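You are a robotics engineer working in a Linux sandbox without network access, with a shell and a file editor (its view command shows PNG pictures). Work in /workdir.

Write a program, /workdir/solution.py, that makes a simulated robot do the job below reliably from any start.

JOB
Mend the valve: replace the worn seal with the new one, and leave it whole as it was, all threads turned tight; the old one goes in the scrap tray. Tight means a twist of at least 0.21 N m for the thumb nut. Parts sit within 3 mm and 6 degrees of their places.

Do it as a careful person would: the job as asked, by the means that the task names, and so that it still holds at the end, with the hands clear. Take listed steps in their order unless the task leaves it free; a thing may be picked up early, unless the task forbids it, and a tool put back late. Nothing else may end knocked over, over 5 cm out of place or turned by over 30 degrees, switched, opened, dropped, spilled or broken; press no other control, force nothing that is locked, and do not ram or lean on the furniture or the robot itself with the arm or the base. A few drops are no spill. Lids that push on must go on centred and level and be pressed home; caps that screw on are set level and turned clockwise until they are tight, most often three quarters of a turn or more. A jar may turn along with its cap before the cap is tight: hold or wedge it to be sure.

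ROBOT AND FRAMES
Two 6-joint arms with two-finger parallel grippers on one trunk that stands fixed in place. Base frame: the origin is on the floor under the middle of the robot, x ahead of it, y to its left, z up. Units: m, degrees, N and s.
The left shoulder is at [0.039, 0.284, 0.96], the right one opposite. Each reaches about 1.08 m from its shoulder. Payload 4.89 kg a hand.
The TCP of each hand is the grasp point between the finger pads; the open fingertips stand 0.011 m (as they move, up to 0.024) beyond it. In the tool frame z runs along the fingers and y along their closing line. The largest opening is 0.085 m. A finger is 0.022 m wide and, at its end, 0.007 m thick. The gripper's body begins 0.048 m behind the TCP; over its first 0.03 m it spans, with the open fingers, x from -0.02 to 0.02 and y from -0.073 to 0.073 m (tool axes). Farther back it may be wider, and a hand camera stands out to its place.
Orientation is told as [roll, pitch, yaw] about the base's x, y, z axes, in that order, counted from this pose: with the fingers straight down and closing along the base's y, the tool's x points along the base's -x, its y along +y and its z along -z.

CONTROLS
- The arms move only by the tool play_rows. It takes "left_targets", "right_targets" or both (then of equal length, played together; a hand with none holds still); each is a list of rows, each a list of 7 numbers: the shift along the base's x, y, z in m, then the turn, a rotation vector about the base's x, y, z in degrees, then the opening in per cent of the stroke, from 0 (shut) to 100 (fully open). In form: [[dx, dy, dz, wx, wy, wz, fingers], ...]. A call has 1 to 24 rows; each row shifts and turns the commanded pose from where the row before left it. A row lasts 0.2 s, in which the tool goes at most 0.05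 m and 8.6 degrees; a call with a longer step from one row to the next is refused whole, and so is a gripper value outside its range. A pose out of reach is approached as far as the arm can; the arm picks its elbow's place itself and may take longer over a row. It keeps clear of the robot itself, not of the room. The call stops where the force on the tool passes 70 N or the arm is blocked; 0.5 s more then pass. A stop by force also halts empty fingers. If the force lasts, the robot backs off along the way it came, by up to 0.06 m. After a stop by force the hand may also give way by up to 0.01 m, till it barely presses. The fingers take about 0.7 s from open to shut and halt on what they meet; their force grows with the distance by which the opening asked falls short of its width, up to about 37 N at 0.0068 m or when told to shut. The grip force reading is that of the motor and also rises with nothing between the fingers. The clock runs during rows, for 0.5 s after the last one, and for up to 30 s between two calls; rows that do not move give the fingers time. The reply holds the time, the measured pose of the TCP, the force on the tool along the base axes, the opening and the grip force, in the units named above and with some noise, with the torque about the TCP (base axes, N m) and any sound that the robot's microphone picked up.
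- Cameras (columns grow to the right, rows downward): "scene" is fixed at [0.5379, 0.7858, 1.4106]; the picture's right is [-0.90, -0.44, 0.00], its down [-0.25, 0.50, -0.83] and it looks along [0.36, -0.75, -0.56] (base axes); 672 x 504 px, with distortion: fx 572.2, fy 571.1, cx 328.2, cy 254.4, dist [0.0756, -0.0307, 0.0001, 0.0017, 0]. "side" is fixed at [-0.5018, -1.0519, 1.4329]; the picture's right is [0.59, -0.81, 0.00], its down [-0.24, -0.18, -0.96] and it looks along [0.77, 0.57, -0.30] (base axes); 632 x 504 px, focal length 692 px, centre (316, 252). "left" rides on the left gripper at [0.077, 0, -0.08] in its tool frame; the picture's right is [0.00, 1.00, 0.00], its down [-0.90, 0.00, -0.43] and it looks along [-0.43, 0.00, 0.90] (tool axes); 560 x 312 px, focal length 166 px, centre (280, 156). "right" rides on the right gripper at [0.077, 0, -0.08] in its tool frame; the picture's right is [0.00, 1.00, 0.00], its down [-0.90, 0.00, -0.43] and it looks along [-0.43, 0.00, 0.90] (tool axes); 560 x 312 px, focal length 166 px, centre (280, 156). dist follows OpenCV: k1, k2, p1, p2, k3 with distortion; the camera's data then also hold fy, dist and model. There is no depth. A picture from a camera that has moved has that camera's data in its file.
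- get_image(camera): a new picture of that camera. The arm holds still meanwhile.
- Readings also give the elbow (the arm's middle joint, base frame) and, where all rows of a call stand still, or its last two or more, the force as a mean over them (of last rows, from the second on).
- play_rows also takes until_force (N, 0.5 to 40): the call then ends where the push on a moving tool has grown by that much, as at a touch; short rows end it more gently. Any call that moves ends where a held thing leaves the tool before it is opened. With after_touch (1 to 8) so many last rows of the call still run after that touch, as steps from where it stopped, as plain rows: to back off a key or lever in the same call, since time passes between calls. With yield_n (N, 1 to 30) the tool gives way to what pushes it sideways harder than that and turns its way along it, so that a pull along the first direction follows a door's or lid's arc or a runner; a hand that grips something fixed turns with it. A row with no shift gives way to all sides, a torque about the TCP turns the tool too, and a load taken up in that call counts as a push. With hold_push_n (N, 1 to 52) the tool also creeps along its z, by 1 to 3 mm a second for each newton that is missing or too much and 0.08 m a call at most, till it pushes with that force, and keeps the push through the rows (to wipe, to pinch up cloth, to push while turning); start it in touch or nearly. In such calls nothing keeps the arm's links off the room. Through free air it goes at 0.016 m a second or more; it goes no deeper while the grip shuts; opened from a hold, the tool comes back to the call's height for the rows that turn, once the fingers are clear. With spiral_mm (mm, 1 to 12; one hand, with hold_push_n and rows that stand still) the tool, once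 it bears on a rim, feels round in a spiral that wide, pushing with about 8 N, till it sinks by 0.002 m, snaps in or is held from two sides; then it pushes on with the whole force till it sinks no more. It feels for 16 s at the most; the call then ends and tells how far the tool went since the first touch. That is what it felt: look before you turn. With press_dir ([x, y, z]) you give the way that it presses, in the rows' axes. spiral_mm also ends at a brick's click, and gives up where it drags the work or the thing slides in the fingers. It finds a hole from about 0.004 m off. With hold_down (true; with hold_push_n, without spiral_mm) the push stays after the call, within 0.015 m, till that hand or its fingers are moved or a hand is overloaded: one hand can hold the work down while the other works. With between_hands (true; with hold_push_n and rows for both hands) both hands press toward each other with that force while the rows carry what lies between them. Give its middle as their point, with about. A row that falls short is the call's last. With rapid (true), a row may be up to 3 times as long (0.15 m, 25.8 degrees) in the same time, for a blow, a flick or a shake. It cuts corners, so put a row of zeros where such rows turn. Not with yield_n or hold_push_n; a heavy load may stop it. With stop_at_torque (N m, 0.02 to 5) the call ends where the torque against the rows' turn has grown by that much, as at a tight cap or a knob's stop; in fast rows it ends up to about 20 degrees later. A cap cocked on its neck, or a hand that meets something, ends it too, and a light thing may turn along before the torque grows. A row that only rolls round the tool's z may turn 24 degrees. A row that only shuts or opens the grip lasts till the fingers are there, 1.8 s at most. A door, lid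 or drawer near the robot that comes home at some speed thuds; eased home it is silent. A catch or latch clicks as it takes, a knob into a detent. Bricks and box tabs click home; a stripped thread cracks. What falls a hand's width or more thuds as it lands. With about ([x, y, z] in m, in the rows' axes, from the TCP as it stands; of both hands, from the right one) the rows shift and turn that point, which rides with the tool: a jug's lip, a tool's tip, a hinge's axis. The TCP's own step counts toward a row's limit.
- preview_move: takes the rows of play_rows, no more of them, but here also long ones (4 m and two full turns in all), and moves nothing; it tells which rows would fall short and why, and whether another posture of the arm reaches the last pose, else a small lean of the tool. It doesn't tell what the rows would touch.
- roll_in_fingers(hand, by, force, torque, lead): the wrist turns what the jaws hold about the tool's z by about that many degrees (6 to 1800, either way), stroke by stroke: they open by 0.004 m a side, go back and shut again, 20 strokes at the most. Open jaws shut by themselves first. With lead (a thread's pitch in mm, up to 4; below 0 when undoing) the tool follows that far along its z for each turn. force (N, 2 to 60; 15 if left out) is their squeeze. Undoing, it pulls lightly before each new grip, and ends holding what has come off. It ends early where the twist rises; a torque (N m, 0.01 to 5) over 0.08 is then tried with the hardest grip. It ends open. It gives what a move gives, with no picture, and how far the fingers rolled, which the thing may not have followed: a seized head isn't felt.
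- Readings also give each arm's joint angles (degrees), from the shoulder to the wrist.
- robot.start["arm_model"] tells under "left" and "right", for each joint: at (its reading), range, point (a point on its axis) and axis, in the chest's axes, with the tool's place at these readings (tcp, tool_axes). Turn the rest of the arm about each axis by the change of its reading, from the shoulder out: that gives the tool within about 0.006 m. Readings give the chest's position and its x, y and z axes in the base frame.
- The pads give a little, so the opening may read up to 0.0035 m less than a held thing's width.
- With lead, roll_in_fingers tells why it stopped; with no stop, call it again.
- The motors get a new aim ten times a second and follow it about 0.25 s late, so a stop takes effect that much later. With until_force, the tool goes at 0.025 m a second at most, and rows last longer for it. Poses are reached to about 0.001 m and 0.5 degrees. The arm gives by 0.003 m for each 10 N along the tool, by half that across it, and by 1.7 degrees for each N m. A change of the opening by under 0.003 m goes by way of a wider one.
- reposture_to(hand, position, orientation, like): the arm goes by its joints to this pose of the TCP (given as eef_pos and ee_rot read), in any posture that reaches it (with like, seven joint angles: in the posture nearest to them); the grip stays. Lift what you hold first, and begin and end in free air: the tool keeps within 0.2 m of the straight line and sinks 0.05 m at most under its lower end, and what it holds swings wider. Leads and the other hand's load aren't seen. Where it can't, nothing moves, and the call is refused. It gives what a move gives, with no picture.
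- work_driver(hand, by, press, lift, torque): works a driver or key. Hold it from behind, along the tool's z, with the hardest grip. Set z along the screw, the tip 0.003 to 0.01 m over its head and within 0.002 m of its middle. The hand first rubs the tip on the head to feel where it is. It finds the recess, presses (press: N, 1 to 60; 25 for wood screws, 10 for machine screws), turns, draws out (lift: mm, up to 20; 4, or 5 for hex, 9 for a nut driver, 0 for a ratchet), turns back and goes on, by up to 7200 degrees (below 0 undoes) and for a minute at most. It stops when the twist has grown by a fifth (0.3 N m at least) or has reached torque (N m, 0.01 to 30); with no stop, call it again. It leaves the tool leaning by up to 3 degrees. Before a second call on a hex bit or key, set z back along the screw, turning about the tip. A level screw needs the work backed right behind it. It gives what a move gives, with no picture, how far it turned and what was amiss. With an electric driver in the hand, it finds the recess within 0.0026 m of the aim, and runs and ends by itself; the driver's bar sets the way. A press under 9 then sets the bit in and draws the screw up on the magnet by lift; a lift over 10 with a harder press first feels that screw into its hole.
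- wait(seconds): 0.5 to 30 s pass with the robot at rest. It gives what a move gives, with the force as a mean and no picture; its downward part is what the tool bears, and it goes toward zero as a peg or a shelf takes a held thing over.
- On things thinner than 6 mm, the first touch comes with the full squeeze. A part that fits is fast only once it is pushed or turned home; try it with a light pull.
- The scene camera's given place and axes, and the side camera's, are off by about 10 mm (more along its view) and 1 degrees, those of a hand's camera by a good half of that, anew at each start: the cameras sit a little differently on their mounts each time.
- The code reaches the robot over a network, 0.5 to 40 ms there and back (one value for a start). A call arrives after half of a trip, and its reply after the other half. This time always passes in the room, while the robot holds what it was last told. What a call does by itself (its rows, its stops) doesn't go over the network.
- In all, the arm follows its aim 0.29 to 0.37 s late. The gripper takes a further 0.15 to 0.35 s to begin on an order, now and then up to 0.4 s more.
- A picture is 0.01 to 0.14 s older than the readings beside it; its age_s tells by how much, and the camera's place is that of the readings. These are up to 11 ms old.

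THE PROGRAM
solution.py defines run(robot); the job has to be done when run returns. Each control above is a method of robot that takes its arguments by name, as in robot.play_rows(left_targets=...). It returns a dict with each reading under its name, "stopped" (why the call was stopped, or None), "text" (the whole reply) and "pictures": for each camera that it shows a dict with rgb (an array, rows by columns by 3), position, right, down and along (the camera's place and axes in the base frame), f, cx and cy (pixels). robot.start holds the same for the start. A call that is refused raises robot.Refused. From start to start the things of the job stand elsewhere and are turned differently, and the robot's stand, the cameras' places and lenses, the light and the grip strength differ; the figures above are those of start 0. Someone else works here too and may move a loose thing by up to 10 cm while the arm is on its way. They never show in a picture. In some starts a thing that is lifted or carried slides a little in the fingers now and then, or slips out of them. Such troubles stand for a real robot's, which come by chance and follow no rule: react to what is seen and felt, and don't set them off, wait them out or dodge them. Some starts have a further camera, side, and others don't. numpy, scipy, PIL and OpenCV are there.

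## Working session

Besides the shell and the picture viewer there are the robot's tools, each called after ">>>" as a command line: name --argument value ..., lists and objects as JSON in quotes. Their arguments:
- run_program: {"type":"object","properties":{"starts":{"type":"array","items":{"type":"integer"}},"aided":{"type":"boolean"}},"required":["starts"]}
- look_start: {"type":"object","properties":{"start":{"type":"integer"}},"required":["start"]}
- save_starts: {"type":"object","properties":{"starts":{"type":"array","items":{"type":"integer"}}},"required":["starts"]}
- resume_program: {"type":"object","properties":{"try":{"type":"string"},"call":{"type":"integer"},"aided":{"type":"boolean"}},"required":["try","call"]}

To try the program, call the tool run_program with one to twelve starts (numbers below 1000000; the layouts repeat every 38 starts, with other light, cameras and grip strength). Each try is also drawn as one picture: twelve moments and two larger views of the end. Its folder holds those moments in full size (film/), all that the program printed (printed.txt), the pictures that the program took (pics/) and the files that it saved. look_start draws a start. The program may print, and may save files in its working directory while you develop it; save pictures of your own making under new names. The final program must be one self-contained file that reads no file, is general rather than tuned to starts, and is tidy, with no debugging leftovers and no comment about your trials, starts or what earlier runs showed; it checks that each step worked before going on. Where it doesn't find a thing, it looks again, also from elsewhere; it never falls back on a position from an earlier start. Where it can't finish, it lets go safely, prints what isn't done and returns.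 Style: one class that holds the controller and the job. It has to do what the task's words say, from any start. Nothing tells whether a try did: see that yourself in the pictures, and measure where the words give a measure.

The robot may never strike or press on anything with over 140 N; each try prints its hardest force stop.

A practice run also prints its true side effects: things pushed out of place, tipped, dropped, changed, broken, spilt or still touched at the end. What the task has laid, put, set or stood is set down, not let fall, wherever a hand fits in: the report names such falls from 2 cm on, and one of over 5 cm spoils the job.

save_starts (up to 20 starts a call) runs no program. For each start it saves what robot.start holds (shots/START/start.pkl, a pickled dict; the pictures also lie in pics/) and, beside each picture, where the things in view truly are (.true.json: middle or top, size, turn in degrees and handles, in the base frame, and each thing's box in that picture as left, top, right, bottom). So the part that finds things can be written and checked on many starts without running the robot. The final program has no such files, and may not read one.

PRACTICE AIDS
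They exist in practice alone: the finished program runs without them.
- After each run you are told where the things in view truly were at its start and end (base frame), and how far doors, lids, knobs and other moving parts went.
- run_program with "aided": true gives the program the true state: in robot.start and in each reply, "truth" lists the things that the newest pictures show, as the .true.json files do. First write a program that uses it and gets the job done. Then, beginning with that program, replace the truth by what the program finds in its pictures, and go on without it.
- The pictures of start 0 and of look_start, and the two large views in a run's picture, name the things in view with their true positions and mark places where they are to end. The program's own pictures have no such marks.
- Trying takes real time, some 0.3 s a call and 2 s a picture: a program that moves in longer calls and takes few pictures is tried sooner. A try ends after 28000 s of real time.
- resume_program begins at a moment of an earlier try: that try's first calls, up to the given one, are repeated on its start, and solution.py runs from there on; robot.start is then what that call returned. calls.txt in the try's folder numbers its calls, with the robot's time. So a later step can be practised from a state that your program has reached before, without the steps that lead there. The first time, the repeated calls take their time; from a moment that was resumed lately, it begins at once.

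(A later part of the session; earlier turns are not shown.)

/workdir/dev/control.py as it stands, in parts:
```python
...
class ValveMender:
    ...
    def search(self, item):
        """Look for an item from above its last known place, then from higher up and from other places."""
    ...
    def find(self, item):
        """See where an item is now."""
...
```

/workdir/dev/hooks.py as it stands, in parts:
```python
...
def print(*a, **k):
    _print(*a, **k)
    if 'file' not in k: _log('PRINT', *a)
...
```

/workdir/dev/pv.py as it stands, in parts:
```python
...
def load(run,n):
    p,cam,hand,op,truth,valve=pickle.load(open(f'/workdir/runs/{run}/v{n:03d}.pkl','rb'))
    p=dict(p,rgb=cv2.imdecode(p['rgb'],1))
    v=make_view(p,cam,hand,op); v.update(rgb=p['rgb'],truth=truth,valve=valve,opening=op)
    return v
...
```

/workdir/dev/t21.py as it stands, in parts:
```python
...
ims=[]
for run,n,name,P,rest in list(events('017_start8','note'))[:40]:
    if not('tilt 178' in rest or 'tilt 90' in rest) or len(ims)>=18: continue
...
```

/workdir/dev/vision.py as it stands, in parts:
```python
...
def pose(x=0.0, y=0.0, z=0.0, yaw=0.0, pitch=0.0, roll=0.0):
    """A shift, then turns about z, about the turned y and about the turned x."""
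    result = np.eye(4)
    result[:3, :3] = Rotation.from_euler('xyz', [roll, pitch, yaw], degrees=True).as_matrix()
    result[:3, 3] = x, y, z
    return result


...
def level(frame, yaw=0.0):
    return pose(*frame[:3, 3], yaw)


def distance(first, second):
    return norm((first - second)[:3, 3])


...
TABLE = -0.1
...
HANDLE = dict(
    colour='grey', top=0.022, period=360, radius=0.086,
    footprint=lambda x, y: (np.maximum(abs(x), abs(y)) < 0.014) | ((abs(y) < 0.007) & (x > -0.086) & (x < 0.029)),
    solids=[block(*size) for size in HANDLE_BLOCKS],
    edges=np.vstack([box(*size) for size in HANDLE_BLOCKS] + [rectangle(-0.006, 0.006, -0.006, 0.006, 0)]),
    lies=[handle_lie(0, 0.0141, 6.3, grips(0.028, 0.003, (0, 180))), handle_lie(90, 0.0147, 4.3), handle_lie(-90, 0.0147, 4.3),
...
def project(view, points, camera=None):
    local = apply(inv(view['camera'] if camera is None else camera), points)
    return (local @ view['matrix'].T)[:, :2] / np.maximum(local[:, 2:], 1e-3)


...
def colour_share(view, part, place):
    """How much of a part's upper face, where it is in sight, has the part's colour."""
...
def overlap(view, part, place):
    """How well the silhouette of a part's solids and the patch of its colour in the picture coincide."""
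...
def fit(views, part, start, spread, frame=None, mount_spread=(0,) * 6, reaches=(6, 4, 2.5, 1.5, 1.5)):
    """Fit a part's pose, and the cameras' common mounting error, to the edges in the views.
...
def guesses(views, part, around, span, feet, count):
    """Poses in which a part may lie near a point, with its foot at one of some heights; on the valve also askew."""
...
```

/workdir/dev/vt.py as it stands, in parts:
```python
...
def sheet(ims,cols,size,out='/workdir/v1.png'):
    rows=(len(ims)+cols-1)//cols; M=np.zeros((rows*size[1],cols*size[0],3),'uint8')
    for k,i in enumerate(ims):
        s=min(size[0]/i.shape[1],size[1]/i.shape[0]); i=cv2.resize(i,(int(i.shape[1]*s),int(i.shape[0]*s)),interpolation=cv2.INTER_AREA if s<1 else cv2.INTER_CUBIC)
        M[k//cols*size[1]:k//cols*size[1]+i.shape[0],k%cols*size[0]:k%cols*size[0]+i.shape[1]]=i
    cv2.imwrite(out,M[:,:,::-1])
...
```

```bash
cd /workdir && sed -n 420,700p dev/control.py
```

```text
    def close_on(self, item, width):
        self.gape(0)
        if abs(self.opening() - width) > 0.004:
            self.gape(width + GAPE)
            raise RuntimeError(f"the fingers did not close on the {item['name']}")

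    def pick(self, item, goal):
        """Take an item up; returns the place that it can be taken to."""
        held, width, end = self.approach(item, goal)
        part, place = item['part'], item['place']
        grasp, at_home = place @ inv(held), sideways(place, item['home']) < 0.008 and distance(place, item['home']) < 0.03
        if at_home and part is NUT:
            self.unscrew(item)
            return end
        self.descend(item, grasp)
        self.settle(grasp)
        if not at_home and not any(distance(seen, place) < 0.005 for seen in recognise([self.look()], part, [place])):
            raise RuntimeError(f"the {item['name']} is no longer between the fingers")
        self.close_on(item, width)
        item['held'] = held
        if self.feel(raised(grasp, item['entry'] + 0.005 if at_home else 0.01), 20, 0.005):
            raise RuntimeError(f"the {item['name']} did not come away with the hand")
        return end

    def carry(self, item, goal):
        """Take the held item to a pose, no higher than it has to be over the valve and over the table."""
        part, to_hand = item['part'], inv(item['held'])
        stops = [self.hand() @ item['held'], goal]
        points = np.vstack([outline(thing['part'], thing['place']) for thing in self.others(item)])
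        off_path = cKDTree(np.linspace(stops[0][:2, 3], goal[:2, 3], 30)).query(points[:, :2])[0]
        low = points[norm(points[:, :2], axis=1) > 0.11, 2].max(initial=TABLE + 0.025) + 0.018
        high = points[off_path < part['radius'] + 0.05, 2].max(initial=STUD_TOP) + 0.018
        turning_over = stops[0][2, :3] @ goal[2, :3] < 0.9
        beside = [stop[1, 3] for stop in stops if abs(stop[1, 3]) > GATE]
        if len(beside) == 1 and not turning_over:
            stops.insert(1, stood(part, goal, pose(0, np.sign(beside[0]) * GATE, low)))
        for start, end in zip(stops, stops[1:]):
            over_valve = min(abs(start[1, 3]), abs(end[1, 3])) < GATE - 0.001 or start[1, 3] * end[1, 3] < 0
            hang = max((stop @ to_hand)[2, 3] - lowest(part, stop) for stop in (start, end))
            self.travel(end @ to_hand, (high if over_valve or turning_over else low) + hang)

    def release(self, item):
        """Let go and draw the hand back; low over the table the fingers can only open a little."""
        hand = self.hand()
        place = item['place'] = hand @ item['held']
        item['held'], item['sure'] = None, self.opening() > 0.004 and lean_of(place) < 15
        self.gape(self.opening() + (0.005 if lean_of(hand) > 48 else GAPE))
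        self.back_off()

    def back_off(self):
        self.play([[*self.hand()[:3, 2] * step, 0, 0, 0] for step in (0.004, 0.007, 0.01, 0.014, 0.018, 0.022)])

    def set_down(self, item, goal):
        """Lower the item until it stands on the table or in the tray, and let go."""
        self.carry(item, raised(goal, 0.04))
        self.measure_hold(item)
        target = goal @ inv(item['held'])
        if not self.feel(raised(target, 0.012), 4, 0.005) and not self.feel(raised(target, -0.008), 3):
            raise RuntimeError(f"the {item['name']} does not come to stand")
        if (self.hand() - target)[2, 3] > 0.006:
            raise RuntimeError(f"something is in the way of the {item['name']}")
        self.release(item)

    def insert(self, item, goal):
        """Lower the item into its place in the valve, feeling for the way in where it catches."""
        entry = item['entry'] + (item['home'] - goal)[2, 3]
        for _ in range(3):
            self.carry(item, raised(goal, entry + 0.014))
            self.measure_hold(item)
            target = goal @ inv(item['held'])
            aside = np.zeros(2)
            if item['part'] is COVER:       # it has to get onto the rotor's shaft first, wherever that stands
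                aside = (self.items['rotor']['place'] - goal)[:2, 3]
            self.settle(pose(*aside, entry + 0.003) @ target)
            for height in np.append(np.arange(entry - 0.002, 0, -0.005), -0.004):
                if self.feel(pose(*aside * (height > 0.028), height) @ target, 4, 0.002):
                    break
            for spiral in ({}, *[dict(spiral_mm=3)] * 3):
                self.check_hold(item)
                short = (self.hand() - target)[2, 3]
                if short > 0.002:
                    self.play([np.zeros(6)] * 3, hold_push_n=6 if spiral else 4, press_dir=[0, 0, -1], **spiral)
                if spiral and short - (self.hand() - target)[2, 3] < 0.001:
                    break
            self.check_hold(item)
            if (self.hand() - target)[2, 3] < 0.002 and sideways(self.hand(), target) < 0.0035:
                self.release(item)
                return
            self.feel(raised(self.hand(), entry + 0.005 - (self.hand() - target)[2, 3]), 20, 0.005)
        raise RuntimeError(f"the {item['name']} does not go into its place")

    def recover(self):
        """Set down what a failed step has left in the hand, and open the fingers."""
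        for item in self.items.values():
            if item['held'] is not None:
                if self.opening() > 0.004:
                    self.carry(item, stood(item['part'], self.hand() @ item['held'], raised(self.parking(item), 0.045)))
                    self.feel(raised(self.hand(), -0.07), 3)
                self.release(item)
                item['sure'] = False
        if self.fingers[self.side] == 0:
            self.gape(self.opening() + GAPE)

    def bring(self, item, goal, put, arrived):
        """Move an item to its goal, first laying it better on the table if need be, until it is seen to have arrived."""
        self.use(item['side'])
        if (not item['sure'] or arrived(item['place'])) and arrived(self.find(item)):
            return
        for _ in range(TRIES):
            end = self.pick(item, goal)
            (put if end is goal else self.set_down)(item, end)
            if arrived(self.find(item)):
                return
            if end is goal:
                break
        raise RuntimeError(f"the {item['name']} is not where it should be")

    # ------------------------------------------------------------ thumb nuts

    def over_nut(self, item, rise, yaw):
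        """The hand's pose for gripping a nut that is so far up its stud."""
        return level(raised(item['home'], rise), yaw) @ inv(holding(*NUT_GRIP))

    def wind_up(self, item, rise, way):
        """Turn the open hand back for a new stroke in the given direction, and grip the nut."""
        self.gape(NUT_GRIP[1] + GAPE)
        turn = -way * SWING / 2 - self.wrist(self.hand())
        count = int(abs(turn) / 22) + 1
        self.play([[0, 0, 0, 0, 0, turn / count]] * count)
        self.settle(self.over_nut(item, rise, yaw_of(self.hand())))
        self.close_on(item, NUT_GRIP[1])

    def room(self):
        """How far the hand can still turn clockwise in this stroke."""
        return self.wrist(self.hand()) + SWING / 2

    def turn_nut(self, angle, count, **options):
        """Turn the gripped nut in equal rows, following its thread; anticlockwise counts as positive."""
        return self.play([[0, 0, PITCH * angle / count / 360, 0, 0, angle / count]] * count, **options)

    def reach_for_nut(self, item):
        """Bring the open fingers round a nut on its stud; returns how far up the nut is."""
        rise = np.clip((item['place'] - item['home'])[2, 3], 0, THREAD)
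        grasp = self.over_nut(item, rise, 0)
        self.gape(NUT_GRIP[1] + GAPE)
        self.travel(raised(grasp, HOVER))
        self.descend(item, grasp)
        return rise

    def unscrew(self, item):
        """Undo a nut stroke by stroke until it comes off at a light pull."""
        rise = self.reach_for_nut(item)
        for _ in range(16):
            self.wind_up(item, min(rise, THREAD), 1)
            self.turn_nut(SWING, 14)
            rise += PITCH * SWING / 360
            if rise > THREAD - 0.001:
                before, item['held'] = self.hand(), holding(*NUT_GRIP)
                if not self.feel(raised(before, 0.004), 4, 0.001):
                    self.move(self.over_nut(item, THREAD + 0.004, 0))
                    if not self.feel(raised(self.hand(), 0.016), 6):
                        return
                self.check_hold(item)
                item['held'] = None
                self.move(before)
        self.gape(NUT_GRIP[1] + GAPE)
        raise RuntimeError(f"the {item['name']} does not come off")

    def tighten(self, item, rise):
        """Turn the gripped nut on in small steps until it is tight, slips or runs free; returns the twist reached."""
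        twists, reached = [], 0
        while reached < TIGHT and len(twists) < (30 if reached > 0.1 else 8):
            if self.room() < (0 if twists else 50):
                self.wind_up(item, rise, -1)
            self.turn_nut(-4, 1)
            twists.append(self.torque())
            reached = max(reached, sum(twists[-3:]) / 3)
        return reached

    def screw_down(self, item):
        """Run a nut down its stud, stroke by stroke, and tighten it; returns the twist reached."""
        rise = self.reach_for_nut(item)
        self.wind_up(item, rise, -1)
        seated, reached = rise < 0.0005, 0
        for _ in range(20):
            if seated:
                reached = self.tighten(item, rise)
                if reached > TIGHT_ENOUGH:
                    break
            if self.room() < 20:
                self.wind_up(item, rise, -1)
            if rise > THREAD - 0.002:
                self.play([[0, 0, -0.0006, 0, 0, 0]])       # a light push starts the thread
            room = self.room()
            stopped = self.turn_nut(-room, int(room / (20 if rise > 0.0015 else 12)) + 1, stop_at_torque=0.12)
            seated = bool(stopped) or self.torque() > 0.12
            rise = max(rise - PITCH * (room - self.room()) / 360, 0)
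        self.turn_nut(1, 1)
        self.gape(NUT_GRIP[1] + GAPE)
        self.back_off()
        return reached

    # ------------------------------------------------------------ steps

    @staticmethod
    def sits(item, place, goal, tolerance):
        return distance(place, goal) < tolerance and angle_between(squared(item['part'], place), goal) < 5.5

    def take_off(self, name):
        item = self.items[name]
        self.use(item['side'])
        self.bring(item, self.parking(item) @ item['part']['lies'][0]['rest'], self.set_down,
                   lambda place: upright(item['part'], place) and place[2, 3] < TABLE + 0.006)

    def scrap(self):
        def in_tray(place):
            return np.abs(inv(self.tray) @ place)[:3, 3].max() < 0.022

        item = self.items['worn seal']
        self.use('left' if self.tray[1, 3] > 0 else 'right')
        self.find_tray()
        self.bring(item, level(self.tray) @ pose(-0.005, 0, 0.004), self.set_down, in_tray)
        self.find_tray()
        if not in_tray(item['place']):
            raise RuntimeError('the worn seal is not in the tray')

    def put_in(self, name):
        item = self.items[name]
        self.bring(item, item['home'], self.insert, lambda place: self.sits(item, place, item['home'], 0.0025))

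    def fasten(self, name):
        item = self.items[name]
        home = item['home']
        self.bring(item, raised(home, THREAD), self.insert,
                   lambda place: sideways(place, home) < 0.003 and self.sits(item, place, raised(home, THREAD / 2), 0.007))
        self.use('left' if home[1, 3] > 0 else 'right')
        reached = self.screw_down(item)
        item['place'] = home
        if distance(self.find(item), home) > 0.002:
            self.take_off(name)
            raise RuntimeError(f'the {name} did not run down onto the cover')
        if reached < TIGHT_ENOUGH:
            raise RuntimeError(f'the {name} does not get tight')

    def attempt(self, step, *arguments):
        """Do a step, and do it anew when it fails; tells whether it is done."""
        for _ in range(TRIES):
            try:
                self.recover()
                step(*arguments)
                return True
            except (RuntimeError, self.robot.Refused) as trouble:
                print(f'Trouble: {trouble}.')
        return False

    def work(self):
        steps = [('find the valve', self.find_valve)]
        steps += [(f'calibrate the {side} camera', self.calibrate, side) for side in ('right', 'left')]
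        steps += [('find the scrap tray and the new seal', self.survey)]
        steps += [(f'take off the {name}', self.take_off, name) for name in ('handle', 'right nut', 'left nut', 'cover', 'rotor')]
        steps += [('put the worn seal in the scrap tray', self.scrap)]
        steps += [(f'put in the {name}', self.put_in, name) for name in ('new seal', 'rotor', 'cover')]
        steps += [(f'screw down the {name}', self.fasten, name) for name in ('left nut', 'right nut')]
        steps += [('put on the handle', self.put_in, 'handle')]
        while steps and self.attempt(*steps[0][1:]):
            steps.pop(0)
        self.attempt(self.withdraw)
        print('Not done: ' + '; '.join(step[0] for step in steps) + '.' if steps else 'The valve is mended.')


def run(robot):
    ValveMender(robot).work()
```

```bash
cd /workdir && cat dev/hooks.py dev/drops.py build.sh && cat dev/t26.py && cat dev/ev.py && cat dev/t24.py
```

```text
# ================= development hooks =================
import pickle, time as _time, traceback
np.set_printoptions(precision=1, suppress=True, linewidth=220)
_LOG = open('log.txt', 'w')
_S = dict(n=0, truth=None, m=None, depth=0)
def _six(T): return np.r_[T[:3, 3] * 1000, Rotation.from_matrix(T[:3, :3]).as_rotvec(degrees=True)]
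def _log(*a):
    m = _S['m']
    print('%7.1f' % (m.reading['time'] if m else 0), ' ' * _S['depth'], *a, file=_LOG, flush=True)
_print = print
def print(*a, **k):
    _print(*a, **k)
    if 'file' not in k: _log('PRINT', *a)
_NAMES = {'handle': 'valve handle', 'left nut': 'thumb nut', 'right nut': 'thumb nut', 'cover': 'valve cover', 'rotor': 'valve rotor', 'worn seal': 'worn seal', 'new seal': 'new seal'}
def _truth(item, place):
    m = _S['m']
    c = [t for t in _S['truth'] or [] if t['name'] == _NAMES[item['name']]]
    if not c: return ''
    t = min(c, key=lambda t: distance(m.local(pose(*t['centre'])), place))
    P = pose(*t['centre'][:2], t['foot_top_z'][0], t['yaw'] + 90)
    if item['name'] == 'handle': P = pose(*t['centre'], t['yaw'] + 90, -t['tilt']) @ pose(.0285, 0, -.013)
    if t['tilt'] > 12: return 'truth centre %s yaw %.0f tilt %s' % (m.local(pose(*t['centre']))[:3, 3] * 1000, t['yaw'] + 90, t['tilt'])
    P = m.local(P)
    return 'truth yaw %.0f tilt %s err %s' % (yaw_of(P), t['tilt'], (place - P)[:3, 3] * 1000)
def _wrap(name, after=None):
    f = getattr(ValveMender, name); static = isinstance(ValveMender.__dict__[name], staticmethod)
    def g(self, *a, **k):
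        _S['m'] = self
        tag = name + ' ' + ' '.join(x['name'] if isinstance(x, dict) and 'name' in x else x if isinstance(x, str) else '' for x in a)
        if after is None: _log('>', tag)
        _S['depth'] += 1
        try:
            r = f(*a, **k) if static else f(self, *a, **k)
        finally:
            _S['depth'] -= 1
        if after is not None:
            out = after(self, r, *a, **k)
            if out: _log(tag, out)
        return r
    setattr(ValveMender, name, g)
def _state(m):
    r, h = m.reading, m.side
    return '%s %s F%s T%s op %.1f/%.0f' % (h[0], _six(m.hand()), r[h + '_force'], r[h + '_torque'], r[h + '_opening'] * 1000, r[h + '_grasp_force'])
def _played(m, r, steps, **k):
    extra = [x[:110] for x in m.reading['text'].split('\n') if not x.startswith(('left_', 'right_', 'chest', 'time', 'stopped')) and 'joints allow' not in x]
    return '%d %s %s %s %s' % (len(steps), k or '', _state(m), 'STOP ' + r[:150] if r else '', extra or '')
def _look(self):
    r = self.robot.get_image(camera=self.side); _S['truth'] = r.get('truth'); picture = r['pictures'][self.side]
    a = (picture, self.hand() @ self.mount[self.side], self.hand(), self.opening())
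    _S['n'] += 1
    pickle.dump((dict(picture, rgb=cv2.imencode('.png', picture['rgb'])[1]), *a[1:], _S['truth'], self.valve.get(self.side)), open('v%03d.pkl' % _S['n'], 'wb'))
    _log('LOOK', _S['n'])
    return make_view(*a)
ValveMender.look = _look
_fit, _share, _recognise = fit, colour_share, recognise
def fit(*a, **k):
    r = _fit(*a, **k); _S['fits'] = _S.get('fits', []) + [(round(float(r[2]), 2), -1, r[0])]; return r
def colour_share(*a):
    r = _share(*a); f = _S['fits'][-1]; _S['fits'][-1] = (f[0], round(float(r), 2) if f[1] < 0 else min(f[1], round(float(r), 2)), f[2]); return r
def _fits(part=None):
    f = sorted(_S.pop('fits', []), key=lambda x: -x[0] + (0 <= x[1] < .5))
    if part is not None:
        best = {}
        for x in f: best.setdefault([w is lie_of(part, x[2]) for w in part['lies']].index(True), x[:2])
        return '%s n%d' % (best, len(f))
    return str([x[:2] for x in f[:4]] + [len(f)])
def recognise(views, part, *a, **k):
    _S.pop('fits', None); t = _time.process_time(); r = _recognise(views, part, *a, **k)
    _log('recognise', part['colour'], _six(r[0]) if r else None, _fits(part), '%.1fs' % (_time.process_time() - t)); return r
for _n in ('take_off', 'scrap', 'put_in', 'fasten', 'survey', 'pick', 'set_down', 'insert', 'unscrew', 'screw_down', 'release', 'search', 'inspect'): _wrap(_n)
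_wrap('play', _played)
_wrap('tighten', lambda m, r, *a: 'reached %.2f' % r)
_wrap('reaches', lambda m, r, t: '' if r else 'NO %s' % _six(t))
_wrap('plan', lambda m, r, item, goal: '%s grasp %s end %s hand %s' % ('GOAL' if r[2] is goal else 'OTHER', _six(item['place'] @ inv(r[0])), _six(r[2]), _six(r[2] @ inv(r[0]))))
_wrap('valve_in', lambda m, r, *a: '%s %s' % (None if r is None else _six(r), _fits()))
_wrap('calibrate', lambda m, r, side: '%s mount %s %s' % (_six(m.valve[m.side]), _six(m.mount[m.side]), _fits()))
_wrap('note', lambda m, r, item, *a: '%s %s %s' % (_six(item['place']), _truth(item, item['place']), 'snap' if _S.pop('fits', None) else 'FREE'))
_wrap('measure_hold', lambda m, r, item: 'held %s %s %s' % (_six(item['held']), _fits(), _truth(item, m.hand() @ item['held'])))
def _job(m): m.work()
def run(robot):
    try:
        m = ValveMender(robot); _S['m'] = m; _job(m); print('time', m.reading['time'], 'pictures', _S['n'])
    except Exception:
        print(traceback.format_exc())


# ================= my own drop tests =================
def _drop(m, name, rng, kind):
    item = m.items[name]; part = item['part']
    m.recover(); m.use(item['side']); sign = OUTWARD[m.side]
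    if not item['sure']: m.find(item)
    m.pick(item, m.parking(item) @ part['lies'][0]['rest'])
    now = m.hand() @ item['held']
    if kind == 'near':      # over the valve's edge, as on the way to or from the table
        at = pose(rng.uniform(-.005, .005), sign * rng.uniform(*_SPAN[name]), _HIGH[name]) @ item['home'] @ pose(*-item['home'][:3, 3])
        at[:3, 3] = rng.uniform(-.005, .005), sign * rng.uniform(*_SPAN[name]), _HIGH[name]
    else:                   # tipped, over the table
        hand = pose(0.0, sign * .3, TABLE + rng.uniform(.075, .11), rng.uniform(-50, 50))
        hand = hand @ (pose(roll=rng.choice([-1, 1]) * rng.uniform(45, 62)) if name == 'handle' else pose(yaw=-sign * -90, pitch=rng.uniform(45, 62)))
        at = hand @ item['held']
    m.travel(at @ inv(item['held']), .075 + (m.hand() - now)[2, 3] + .01)
    item['place'], item['held'], item['sure'] = m.hand() @ item['held'], None, False
    _log('DROP', name, kind, _six(item['place']))
    m.gape(m.opening() + .03); m.back_off()
_SPAN = {'handle': (.02, .16), 'right nut': (.09, .16), 'left nut': (.09, .16), 'cover': (.01, .18), 'rotor': (.01, .16), 'worn seal': (.01, .16), 'new seal': (.01, .16)}
_HIGH = {'handle': .069, 'right nut': .041, 'left nut': .041, 'cover': .069, 'rotor': .041, 'worn seal': .041, 'new seal': .041}
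def _try(m, name, rng, kind, step, *a):
    try: _drop(m, name, rng, kind)
    except (RuntimeError, m.robot.Refused) as e: _log('DROP FAILED', e)
    ok = m.attempt(step, *a); _log('RESULT', name, kind, ok); return ok
def _job(m):
    seed = int(abs(m.robot.start['left_eef_pos'][0]) * 1e4); rng = np.random.default_rng(seed)
    for s in [(m.find_valve,), (m.calibrate, 'right'), (m.calibrate, 'left'), (m.survey,)]: m.attempt(*s)
    V = tuple(np.round(m.valve['right'][:2, 3] / .05).astype(int).tolist()); test = _PLAN.get(V, _PLAN['other']); _log('TEST', V, test)
    def to_stud(name):
        item = m.items[name]; home = item['home']
        m.bring(item, raised(home, THREAD), m.insert, lambda place: sideways(place, home) < 0.003 and m.sits(item, place, raised(home, THREAD / 2), 0.007))
    if test == 'handle':
        for kind in ['tip', 'near', 'tip', 'near', 'near', 'tip', 'near', 'near']:
            if not _try(m, 'handle', rng, kind, m.put_in, 'handle'): return
        return
    for n in ('handle', 'right nut'): m.attempt(m.take_off, n)
    if test == 'nut':
        for kind in ['tip', 'near', 'tip', 'near', 'near', 'tip', 'near', 'near', 'near']:
            if not _try(m, 'right nut', rng, kind, to_stud, 'right nut'): return
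        return
    m.attempt(m.take_off, 'left nut')
    for k in range(3):
        if not _try(m, 'cover', rng, 'near', m.put_in, 'cover'): return
    m.attempt(m.take_off, 'cover')
    for k in range(3):
        if not _try(m, 'rotor', rng, 'near', m.put_in, 'rotor'): return
    m.attempt(m.take_off, 'rotor')
    if not _try(m, 'worn seal', rng, 'near', m.scrap): return
    for k in range(3):
        if not _try(m, 'new seal', rng, 'near', m.put_in, 'new seal'): return
_PLAN = {(15, -1): 'handle', (15, -2): 'big', 'other': 'nut'}
#!/bin/bash
cd /workdir
if [ "$1" = final ]; then cat dev/vision.py dev/control.py > solution.py
elif [ "$1" = test ]; then cat dev/vision.py dev/control.py dev/hooks.py dev/drops.py > solution.py
else cat dev/vision.py dev/control.py dev/hooks.py > solution.py; fi
python -m py_compile solution.py && wc -l solution.py
exec(open('/workdir/dev/ev.py').read())
def inspects(pattern):
    for f in sorted(glob.glob(f'/workdir/runs/{pattern}/log.txt')):
        L=open(f).read().split('\n'); run=f.split('/')[-2]; rough=None
        for i,l in enumerate(L):
            m=re.search(r'recognise \w+ \[(.*?)\]',l)
            if m: rough=T6(m.group(1))
            m=re.search(r'> inspect (\w+ ?\w*)',l)
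            if m:
                ns=[int(x.split()[-1]) for x in L[i:i+30] if 'LOOK' in x][:2]
                if len(ns)==2: yield run,ns,m.group(1).strip(),rough
def main(pat,which):
  for run,ns,name,rough in inspects(pat):
    part=parts()[name]
    if not any(w in name for w in which): continue
    views=[load(run,n) for n in ns]; x,y=rough[:2,3]
    t=min([t for t in views[0]['truth']+views[1]['truth'] if t['name']==NAMES[name]],key=lambda t:sideways(inv(views[0]['valve'])@pose(*t['centre']),rough))
    c=(inv(views[0]['valve'])@pose(*t['centre']))[:3,3]
    feet = [TABLE, *(LEDGES if sideways(rough, pose()) < 0.15 else ())]
    best={}
    for st in [rough]+guesses(views, part, (x, y), 0.05, feet, 3):
        pl,_,sup=fit(views,part,st,LOOSE,frame=level(st)); ov=np.mean([overlap(v,part,pl) for v in views])
        cen=apply(pl,np.array([0,0,.0085]) if part is NUT else np.array([-.0285,0,.013]))
        k=[w is lie_of(part,pl) for w in part['lies']].index(True)
        if part is NUT and k==1 and norm(cen-c)>.0035: k='1x'
        if k not in best or sup+ov>sum(best[k][:2]): best[k]=(sup,ov,norm(cen-c)*1000,*([socket_shows(v,pl) for v in views] if part is HANDLE else []))
    print(run[2:],ns[0],name[-4:],'t',t['tilt'],' | '.join('%s: '%k+' '.join(('%.2f'%z)[1:] if j!=2 else '%.0f'%z for j,z in enumerate(b)) for k,b in sorted(best.items(),key=lambda kb:-sum(kb[1][:2]))))
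if __name__=='__main__': main('01[678]*',('nut','handle'))
# events of the v3 logs (runs >= 016), with the true pose in the valve frame
import re
exec(open('/workdir/dev/pv.py').read().split("if __name__")[0])
NAMES = {'handle': 'valve handle', 'left nut': 'thumb nut', 'right nut': 'thumb nut', 'cover': 'valve cover', 'rotor': 'valve rotor', 'worn seal': 'worn seal', 'new seal': 'new seal'}
def parts(): return {'handle':HANDLE,'left nut':NUT,'right nut':NUT,'cover':COVER,'rotor':ROTOR,'worn seal':WORN_SEAL,'new seal':NEW_SEAL}
def T6(s):
    g=np.array(s.split(),float); g[:3]/=1000; return twist(g)
def events(pattern,kind):
    for f in sorted(glob.glob(f'/workdir/runs/{pattern}/log.txt')):
        n=0
        for l in open(f):
            m=re.search(r'LOOK (\d+)',l)
            if m: n=int(m.group(1))
            m=re.search(kind+r' (handle|left nut|right nut|cover|rotor|worn seal|new seal) +(?:held )?\[(.*?)\](.*)',l)
            if m: yield f.split('/')[-2],n,m.group(1),T6(m.group(2)),m.group(3)
def true_pose(v,name,near):
    c=[t for t in v['truth'] or [] if t['name']==NAMES[name]]
    if not c: return None,None
    L=inv(v['valve']); t=min(c,key=lambda t:distance(L@pose(*t['centre']),near))
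    P=pose(*t['centre'][:2],t['foot_top_z'][0],t['yaw']+90)
    if name=='handle': P=pose(*t['centre'],t['yaw']+90,-t['tilt'])@pose(.0285,0,-.013)
    return L@P,t['tilt']
exec(open('/workdir/dev/bench.py').read().replace("if __name__=='__main__': bench()",""))
D=[]; last=None
for kind,run,n,name,P,est in dataset():
    if kind!='measure_hold': continue
    v=load(run,n); part=parts()[name]
    tilt=min((0,15,25,35,45,-20),key=lambda t:angle_between(holding(*part['lies'][0]['grips'][0],t),inv(v['hand'])@est))
    if (run,name,abs(P[1,3])<.1)!=last and abs(P[1,3])<.1: D.append((name.split()[-1],v,part,P,holding(*part['lies'][0]['grips'][0],tilt)))
    last=(run,name,abs(P[1,3])<.1)
def test(label,sp):
    R=collections.defaultdict(list)
    for name,v,part,P,nom in D:
        g=v['hand']@nom
        if sp: pl,_,s=fit([v],part,g,(*sp,4 if part['period'] in (60,180) else .3),frame=v['hand']@pose(z=-.016))
        else: pl,s=g,0
        R[name].append([s,*(pl-P)[:3,3]*1000,six(inv(P)@pl)[4]])
    print(label)
    for k,a in sorted(R.items()):
        a=np.array(a); print('  %-8s n%3d sup %.2f %.2f mean %s rms %s max %s'%(k,len(a),a[:,0].min(),np.median(a[:,0]),a[:,1:].mean(0).round(1),np.sqrt((a[:,1:]**2).mean(0)).round(2),np.abs(a[:,1:]).max(0).round(1)))
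test('nominal',None)
for sp in ((.003,.0007,.003,.7,4),(.0005,.0007,.003,.7,1),(.0002,.0007,.003,.7,.3),(.0001,.0007,.003,.7,.1)): test(sp,sp)
```

```bash
cd /workdir && ls runs | sed 's/_.*//' | sort | uniq -c | tail -8; cat dev/pv.py; cat > dev/t27.py <<'EOF'
# which lie of the handle wins, one view at a time, with the pose held to the lie's rest
exec(open('/workdir/dev/ev.py').read())
import multiprocessing as mp
def job(a):
    run,n=a
    v=load(run,n)
    c=[t for t in v['truth'] or [] if t['name']=='valve handle']
    if not c or c[0]['centre'][2]>.765: return
    t=c[0]; L=inv(v['valve']); C=(L@pose(*t['centre']))[:3,3]
    if np.hypot(*C[:2])<.16: return
    d=norm(v['camera'][:3,3]-C)
    if d>.3: return
    if distance(v['hand'],pose(*C))<.05: return
    st=guesses([v],HANDLE,C[:2],.05,[TABLE],1)
    if not st: return
    out=[]
    for s in st:
        pl,_,sup=fit([v],HANDLE,s,(.004,.004,.0003,.5,.5,5),frame=level(s))
        pl,_,sup=fit([v],HANDLE,pl,(.002,.002,.0003,.5,.5,2),frame=level(pl),reaches=(2.5,1.5))
        out.append((sup,overlap(v,HANDLE,pl),colour_share(v,HANDLE,pl)))
    return run,n,t['tilt'],d,np.array(out)
if __name__=='__main__':
    A=[(f.split('/')[-2],int(f[-7:-4])) for f in sorted(glob.glob('/workdir/runs/01[678]*/v*.pkl'))]
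    with mp.Pool(8) as p: R=[r for r in p.map(job,A,8) if r]
    pickle.dump(R,open('/workdir/t27.pkl','wb'))
    print(len(R))
EOF
nproc; time python dev/t27.py
```

```text
      1 011
      1 012
      8 013
      1 014
      8 015
      2 016
      4 017
     12 018
import sys,pickle
sys.path.insert(0,'/workdir/dev')
exec(open('/workdir/dev/vt.py').read())
def load(run,n):
    p,cam,hand,op,truth,valve=pickle.load(open(f'/workdir/runs/{run}/v{n:03d}.pkl','rb'))
    p=dict(p,rgb=cv2.imdecode(p['rgb'],1))
    v=make_view(p,cam,hand,op); v.update(rgb=p['rgb'],truth=truth,valve=valve,opening=op)
    return v
def show(items,cols=2,sc=1.6,g=.75,out='/workdir/v1.png'):
    ims=[]
    for run,n in items:
        im=cv2.resize(((load(run,n)['rgb']/255.)**g*255).astype('uint8'),None,fx=sc,fy=sc,interpolation=cv2.INTER_CUBIC)
        cv2.putText(im,f'{run} {n}',(4,14),0,0.5,(0,255,0),1); ims.append(im)
    sheet(ims,cols,(ims[0].shape[1],ims[0].shape[0]),out)
if __name__=='__main__':
    run=sys.argv[1]; show([(run,int(n)) for n in sys.argv[2:]])
2
337
real	1m11.776s
user	2m16.627s
sys	0m4.180s
```

```bash
cd /workdir && cat > /tmp/a.py <<'EOF'
import pickle,numpy as np,collections
R=pickle.load(open('/workdir/t27.pkl','rb'))
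for lo,hi in ((0,.17),(.17,.22),(.22,.3)):
  for kind,f in (('up',lambda t:t<20),('side',lambda t:70<t<110),('flip',lambda t:t>160)):
    S=[r for r in R if f(r[2]) and lo<r[3]<=hi and r[4][:,2].max()>.5 and r[4][:,0].max()>.4]
    if not S: continue
    s=''
    for w in (0,1,2,4):
        c=collections.Counter(int(np.argmax(r[4][:,0]+w*r[4][:,1])) for r in S); s+=' w%d %s'%(w,[c[i] for i in range(4)])
    print(lo,hi,kind,len(S),s)
for r in R:
    if r[2]>20 and r[4][:,2].max()>.5: print(r[0][2:],r[1],r[2],'%.2f'%r[3],r[4][:,0].round(2),r[4][:,1].round(2))
EOF
python /tmp/a.py
```

```text
0 0.17 up 44  w0 [39, 2, 3, 0] w1 [33, 10, 1, 0] w2 [30, 11, 3, 0] w4 [23, 17, 4, 0]
0.17 0.22 up 108  w0 [92, 10, 4, 2] w1 [96, 7, 4, 1] w2 [98, 6, 4, 0] w4 [96, 7, 5, 0]
0.17 0.22 side 3  w0 [0, 3, 0, 0] w1 [1, 2, 0, 0] w2 [2, 1, 0, 0] w4 [2, 1, 0, 0]
0.17 0.22 flip 38  w0 [11, 2, 3, 22] w1 [20, 4, 0, 14] w2 [28, 2, 1, 7] w4 [31, 1, 1, 5]
0.22 0.3 up 100  w0 [83, 10, 5, 2] w1 [84, 8, 7, 1] w2 [83, 9, 8, 0] w4 [83, 7, 9, 1]
0.22 0.3 side 1  w0 [1, 0, 0, 0] w1 [1, 0, 0, 0] w2 [1, 0, 0, 0] w4 [1, 0, 0, 0]
0.22 0.3 flip 14  w0 [4, 0, 3, 7] w1 [6, 1, 3, 4] w2 [7, 1, 3, 3] w4 [8, 1, 2, 3]
7_start8 15 90 0.30 [0.62 0.56 0.53 0.56] [0.82 0.8  0.74 0.79]
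7_start8 16 90 0.19 [0.53 0.56 0.5  0.53] [0.82 0.74 0.8  0.81]
7_start8 17 90 0.20 [0.61 0.62 0.55 0.5 ] [0.8  0.79 0.65 0.68]
7_start8 18 90 0.20 [0.55 0.61 0.56 0.57] [0.8  0.81 0.76 0.78]
7_start8 37 178 0.30 [0.68 0.56 0.58 0.66] [0.73 0.69 0.71 0.71]
7_start8 38 178 0.21 [0.65 0.55 0.55 0.59] [0.8  0.78 0.77 0.77]
7_start8 39 178 0.21 [0.57 0.49 0.56 0.62] [0.8  0.76 0.85 0.79]
7_start8 40 178 0.20 [0.56 0.55 0.55 0.52] [0.78 0.74 0.75 0.73]
7_start8 43 178 0.29 [0.66 0.59 0.63 0.67] [0.76 0.73 0.75 0.74]
7_start8 44 178 0.20 [0.55 0.45 0.43 0.52] [0.84 0.79 0.73 0.82]
7_start8 45 178 0.20 [0.56 0.5  0.56 0.59] [0.85 0.82 0.7  0.81]
7_start8 46 178 0.23 [0.56 0.51 0.46 0.63] [0.84 0.79 0.82 0.84]
7_start8 47 178 0.22 [0.58 0.56 0.63 0.65] [0.8  0.74 0.81 0.78]
7_start8 49 178 0.21 [0.55 0.54 0.47 0.55] [0.84 0.66 0.69 0.83]
7_start8 50 178 0.21 [0.62 0.5  0.58 0.65] [0.84 0.79 0.68 0.82]
7_start8 51 178 0.20 [0.55 0.59 0.56 0.58] [0.76 0.75 0.75 0.75]
7_start8 54 178 0.29 [0.63 0.6  0.66 0.61] [0.73 0.72 0.72 0.72]
7_start8 55 178 0.21 [0.6  0.51 0.48 0.61] [0.85 0.68 0.8  0.85]
7_start8 56 178 0.21 [0.6  0.48 0.56 0.63] [0.83 0.78 0.67 0.82]
7_start8 57 178 0.18 [0.69 0.55 0.55 0.57] [0.79 0.77 0.77 0.76]
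7_start8 62 178 0.29 [0.57 0.62 0.6  0.62] [0.77 0.74 0.61 0.77]
7_start8 63 178 0.21 [0.61 0.51 0.49 0.65] [0.83 0.7  0.8  0.8 ]
7_start8 64 178 0.22 [0.57 0.55 0.51 0.65] [0.84 0.8  0.7  0.85]
7_start8 65 178 0.20 [0.61 0.52 0.57 0.55] [0.76 0.76 0.75 0.76]
7_start8 68 178 0.30 [0.55 0.6  0.64 0.58] [0.76 0.74 0.74 0.74]
7_start8 69 178 0.21 [0.58 0.52 0.48 0.69] [0.82 0.66 0.8  0.83]
7_start8 70 178 0.21 [0.63 0.53 0.48 0.64] [0.85 0.8  0.72 0.83]
7_start8 71 178 0.18 [0.62 0.49 0.55 0.67] [0.79 0.77 0.76 0.75]
7_start8 76 178 0.30 [0.68 0.59 0.52 0.62] [0.77 0.72 0.65 0.77]
7_start8 77 178 0.20 [0.58 0.55 0.42 0.59] [0.86 0.68 0.8  0.82]
7_start8 78 178 0.20 [0.58 0.49 0.51 0.61] [0.83 0.78 0.67 0.81]
7_start8 79 178 0.18 [0.65 0.51 0.57 0.55] [0.79 0.77 0.77 0.75]
7_start8 84 178 0.30 [0.67 0.64 0.55 0.66] [0.77 0.71 0.68 0.76]
7_start8 85 178 0.21 [0.58 0.65 0.52 0.66] [0.84 0.84 0.76 0.81]
7_start8 86 178 0.22 [0.53 0.52 0.48 0.59] [0.82 0.78 0.76 0.82]
7_start8 87 178 0.20 [0.56 0.58 0.58 0.56] [0.77 0.75 0.74 0.74]
7_start8 90 178 0.29 [0.66 0.59 0.59 0.66] [0.74 0.73 0.74 0.74]
7_start8 91 178 0.20 [0.47 0.43 0.49 0.48] [0.82 0.56 0.79 0.79]
7_start8 92 178 0.20 [0.61 0.54 0.55 0.56] [0.85 0.81 0.62 0.82]
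7_start8 93 178 0.20 [0.61 0.47 0.61 0.56] [0.78 0.75 0.75 0.75]
7_start8 96 178 0.30 [0.6  0.61 0.56 0.64] [0.76 0.73 0.74 0.74]
7_start8 97 178 0.20 [0.53 0.44 0.47 0.52] [0.85 0.72 0.81 0.81]
7_start8 98 178 0.20 [0.59 0.49 0.5  0.59] [0.84 0.8  0.75 0.81]
7_start8 99 178 0.20 [0.57 0.59 0.58 0.58] [0.78 0.77 0.75 0.76]
7_start8 102 178 0.30 [0.63 0.61 0.6  0.62] [0.73 0.74 0.71 0.72]
7_start8 103 178 0.21 [0.6  0.57 0.45 0.58] [0.81 0.66 0.81 0.84]
7_start8 104 178 0.21 [0.6  0.49 0.58 0.61] [0.84 0.8  0.68 0.82]
7_start8 105 178 0.18 [0.6  0.53 0.58 0.66] [0.77 0.76 0.76 0.74]
7_start8 110 178 0.30 [0.61 0.59 0.62 0.58] [0.75 0.71 0.71 0.72]
7_start8 111 178 0.22 [0.58 0.48 0.51 0.61] [0.84 0.71 0.79 0.83]
7_start8 112 178 0.21 [0.61 0.49 0.55 0.59] [0.84 0.8  0.72 0.82]
7_start8 113 178 0.18 [0.64 0.54 0.54 0.6 ] [0.79 0.77 0.77 0.75]
7_start8 118 178 0.29 [0.65 0.62 0.58 0.7 ] [0.76 0.73 0.61 0.75]
7_start8 119 178 0.20 [0.57 0.56 0.46 0.58] [0.86 0.69 0.8  0.82]
7_start8 120 178 0.20 [0.56 0.49 0.54 0.66] [0.85 0.81 0.69 0.84]
7_start8 121 178 0.18 [0.61 0.55 0.56 0.66] [0.78 0.76 0.76 0.75]
```

```bash
cd /workdir && cat > dev/t28.py <<'EOF'
exec(open('/workdir/dev/ev.py').read())
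def crop(run,n,name='valve handle',half=48,sc=4):
    v=load(run,n); t=[t for t in v['truth'] if t['name']==name][0]
    C=(inv(v['valve'])@pose(*t['centre']))[:3,3]; c=project(v,C[None])[0]
    M=np.array([[sc,0,sc*(half-c[0])],[0,sc,sc*(half-c[1])]])
    im=cv2.warpAffine(v['rgb'],M,(2*half*sc,2*half*sc),flags=cv2.INTER_CUBIC)
    im=((im/255.)**.7*255).astype('uint8'); cv2.putText(im,f'{run} {n} t{t["tilt"]}',(4,14),0,0.5,(0,255,0),1); return im
if __name__=='__main__':
    R=pickle.load(open('/workdir/t27.pkl','rb'))
    bad=[r for r in R if r[2]<20 and r[3]<.17 and r[4][:,2].max()>.5 and np.argmax(r[4][:,0])!=0]
    for r in bad: print(r[0],r[1],r[4].T.round(2).tolist())
    ims=[crop('017_start8',n) for n in (15,16,17,18)]+[crop(r[0],r[1]) for r in bad[:4]]
    sheet(ims,4,(384,384),'/workdir/v1.png')
EOF
python dev/t28.py
```

```text
017_start18 21 [[0.55, 0.55, 0.56, 0.45], [0.62, 0.62, 0.54, 0.6], [0.95, 0.95, 0.29, 0.61]]
018_start14 39 [[0.55, 0.55, 0.49, 0.45], [0.29, 0.34, 0.27, 0.3], [0.96, 0.67, 0.96, 0.79]]
018_start14 58 [[0.56, 0.56, 0.56, 0.46], [0.58, 0.58, 0.59, 0.58], [0.96, 0.95, 0.34, 0.66]]
018_start32 18 [[0.6, 0.64, 0.53, 0.49], [0.78, 0.79, 0.59, 0.77], [0.96, 0.95, 0.38, 0.87]]
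018_start32 52 [[0.52, 0.53, 0.53, 0.44], [0.68, 0.68, 0.54, 0.64], [0.96, 0.95, 0.25, 0.62]]
018_start36 57 [[0.29, 0.32, 0.22, 0.32], [0.55, 0.64, 0.41, 0.4], [0.91, 0.99, 0.36, 0.32]]
```

View /workdir/v1.png

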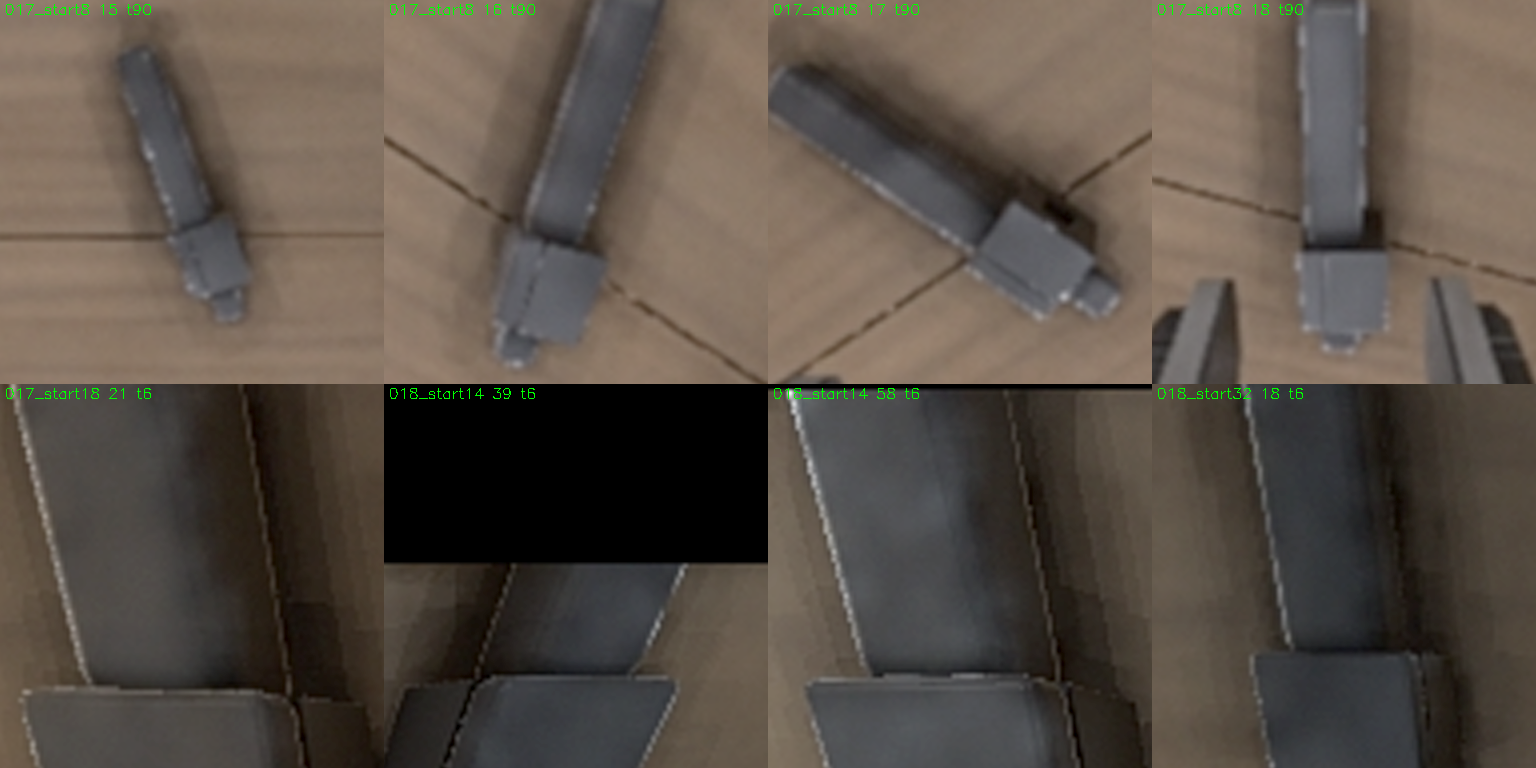

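```bash
cd /workdir && for r in runs/01[678]*; do echo -n "$(basename $r): "; grep -B4 "measure_hold handle" $r/log.txt | grep -o "op [0-9./]*" | awk '{print $2}' | cut -d/ -f1 | uniq | head -14 | tr '\n' ' '; echo; done; cat shots/0/*.true.json 2>/dev/null | python -c "
import sys,re
s=sys.stdin.read(); i=s.find('valve handle'); print(re.sub(r'\s+',' ',s[i:i+900])[:420])"
```

```text
016_start1: 27.9 28.1 
016_start6: 28.2 28.1 
017_start18: 28.2 
017_start5: 27.9 
017_start8: 28.0 28.1 17.9 17.8 28.0 18.0 27.9 18.1 17.7 17.8 27.9 28.0 28.1 
017_start9: 28.0 
018_start10: 28.0 27.9 
018_start12: 28.3 27.9 
018_start13: 28.1 27.7 
018_start14: 28.0 
018_start19: 28.0 
018_start2: 28.1 28.3 
018_start20: 27.6 27.9 
018_start22: 27.9 28.0 
018_start3: 27.9 28.0 
018_start32: 28.0 28.3 27.9 27.8 
018_start36: 28.0 27.9 
018_start7: 28.2 27.8 
```

```bash
cd /workdir && python - <<'EOF'
import re,glob,collections
C=collections.defaultdict(list)
for f in sorted(glob.glob('runs/01[678]*/log.txt')):
    cur=None
    for l in open(f):
        m=re.search(r'> insert (.*)',l)
        if m: cur=m.group(1).strip(); seq=''; 
        if cur:
            if 'measure_hold' in l: seq+='M'
            z=re.search(r'\[\s*(\S+)\s+(\S+)\s+(\S+)\s+\S+\s+\S+\s+\S+\s*\] F',l)
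            if 'hold_push_n' in l: seq+=('S' if 'spiral_mm' in l else 'p')+'%.0f'%float(z.group(3))
            if '> release' in l or 'PRINT' in l: C[cur.split()[-1]].append((f.split('/')[1][2:].replace('_start',':'),seq+('!' if 'PRINT' in l else ''))); cur=None
for k,v in C.items(): print(k,len(v),[x for x in v if x[1]!='M'])
EOF
```

```text
seal 14 [('6:6', 'MS2'), ('8:19', 'Mp5S3'), ('8:32', 'Mp31S5')]
rotor 14 []
cover 18 [('6:1', 'MS35'), ('8:14', 'Mp70S36'), ('8:19', 'Mp60S59Mp70S59S59Mp70S59S56S44!'), ('8:19', 'Mp40S36'), ('8:22', '!'), ('8:7', 'Mp71S37')]
nut 30 [('6:1', '!'), ('6:1', 'MS40'), ('6:6', 'MS42'), ('8:10', 'Mp51S43'), ('8:19', 'Mp50S42'), ('8:20', 'Mp46S42'), ('8:3', 'Mp47S42'), ('8:36', '!')]
handle 28 [('6:1', '!'), ('6:1', 'MS60'), ('6:6', 'MS62'), ('7:8', 'Mp79S79Mp79S79Mp79S79!'), ('7:8', 'Mp79S79Mp79S79Mp79S79!'), ('7:8', 'Mp79S79Mp79S79Mp79S79!'), ('7:8', 'Mp80S80Mp81S81Mp81S81!'), ('7:8', 'Mp79S79Mp78S79Mp78S78!'), ('7:8', 'Mp79S79Mp79S79Mp79S79!'), ('8:10', 'Mp63S60'), ('8:13', 'Mp63S61'), ('8:14', 'Mp61S60'), ('8:19', 'Mp77S76Mp78S76S76Mp76S76!'), ('8:19', 'Mp79S76S76Mp76S76Mp79S62S61'), ('8:20', 'Mp72S61S61Mp78S61S61Mp79S61'), ('8:22', '!'), ('8:3', 'Mp64S61'), ('8:32', 'Mp76S60S61Mp77S62S61S61Mp78S60S61!'), ('8:32', 'Mp78S60S60Mp78S60S60Mp78S60S61!'), ('8:32', 'Mp78S60S60Mp78S60S60Mp78S60S60!'), ('8:32', 'Mp74S61'), ('8:36', 'Mp63S62'), ('8:7', 'Mp64S62')]
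```

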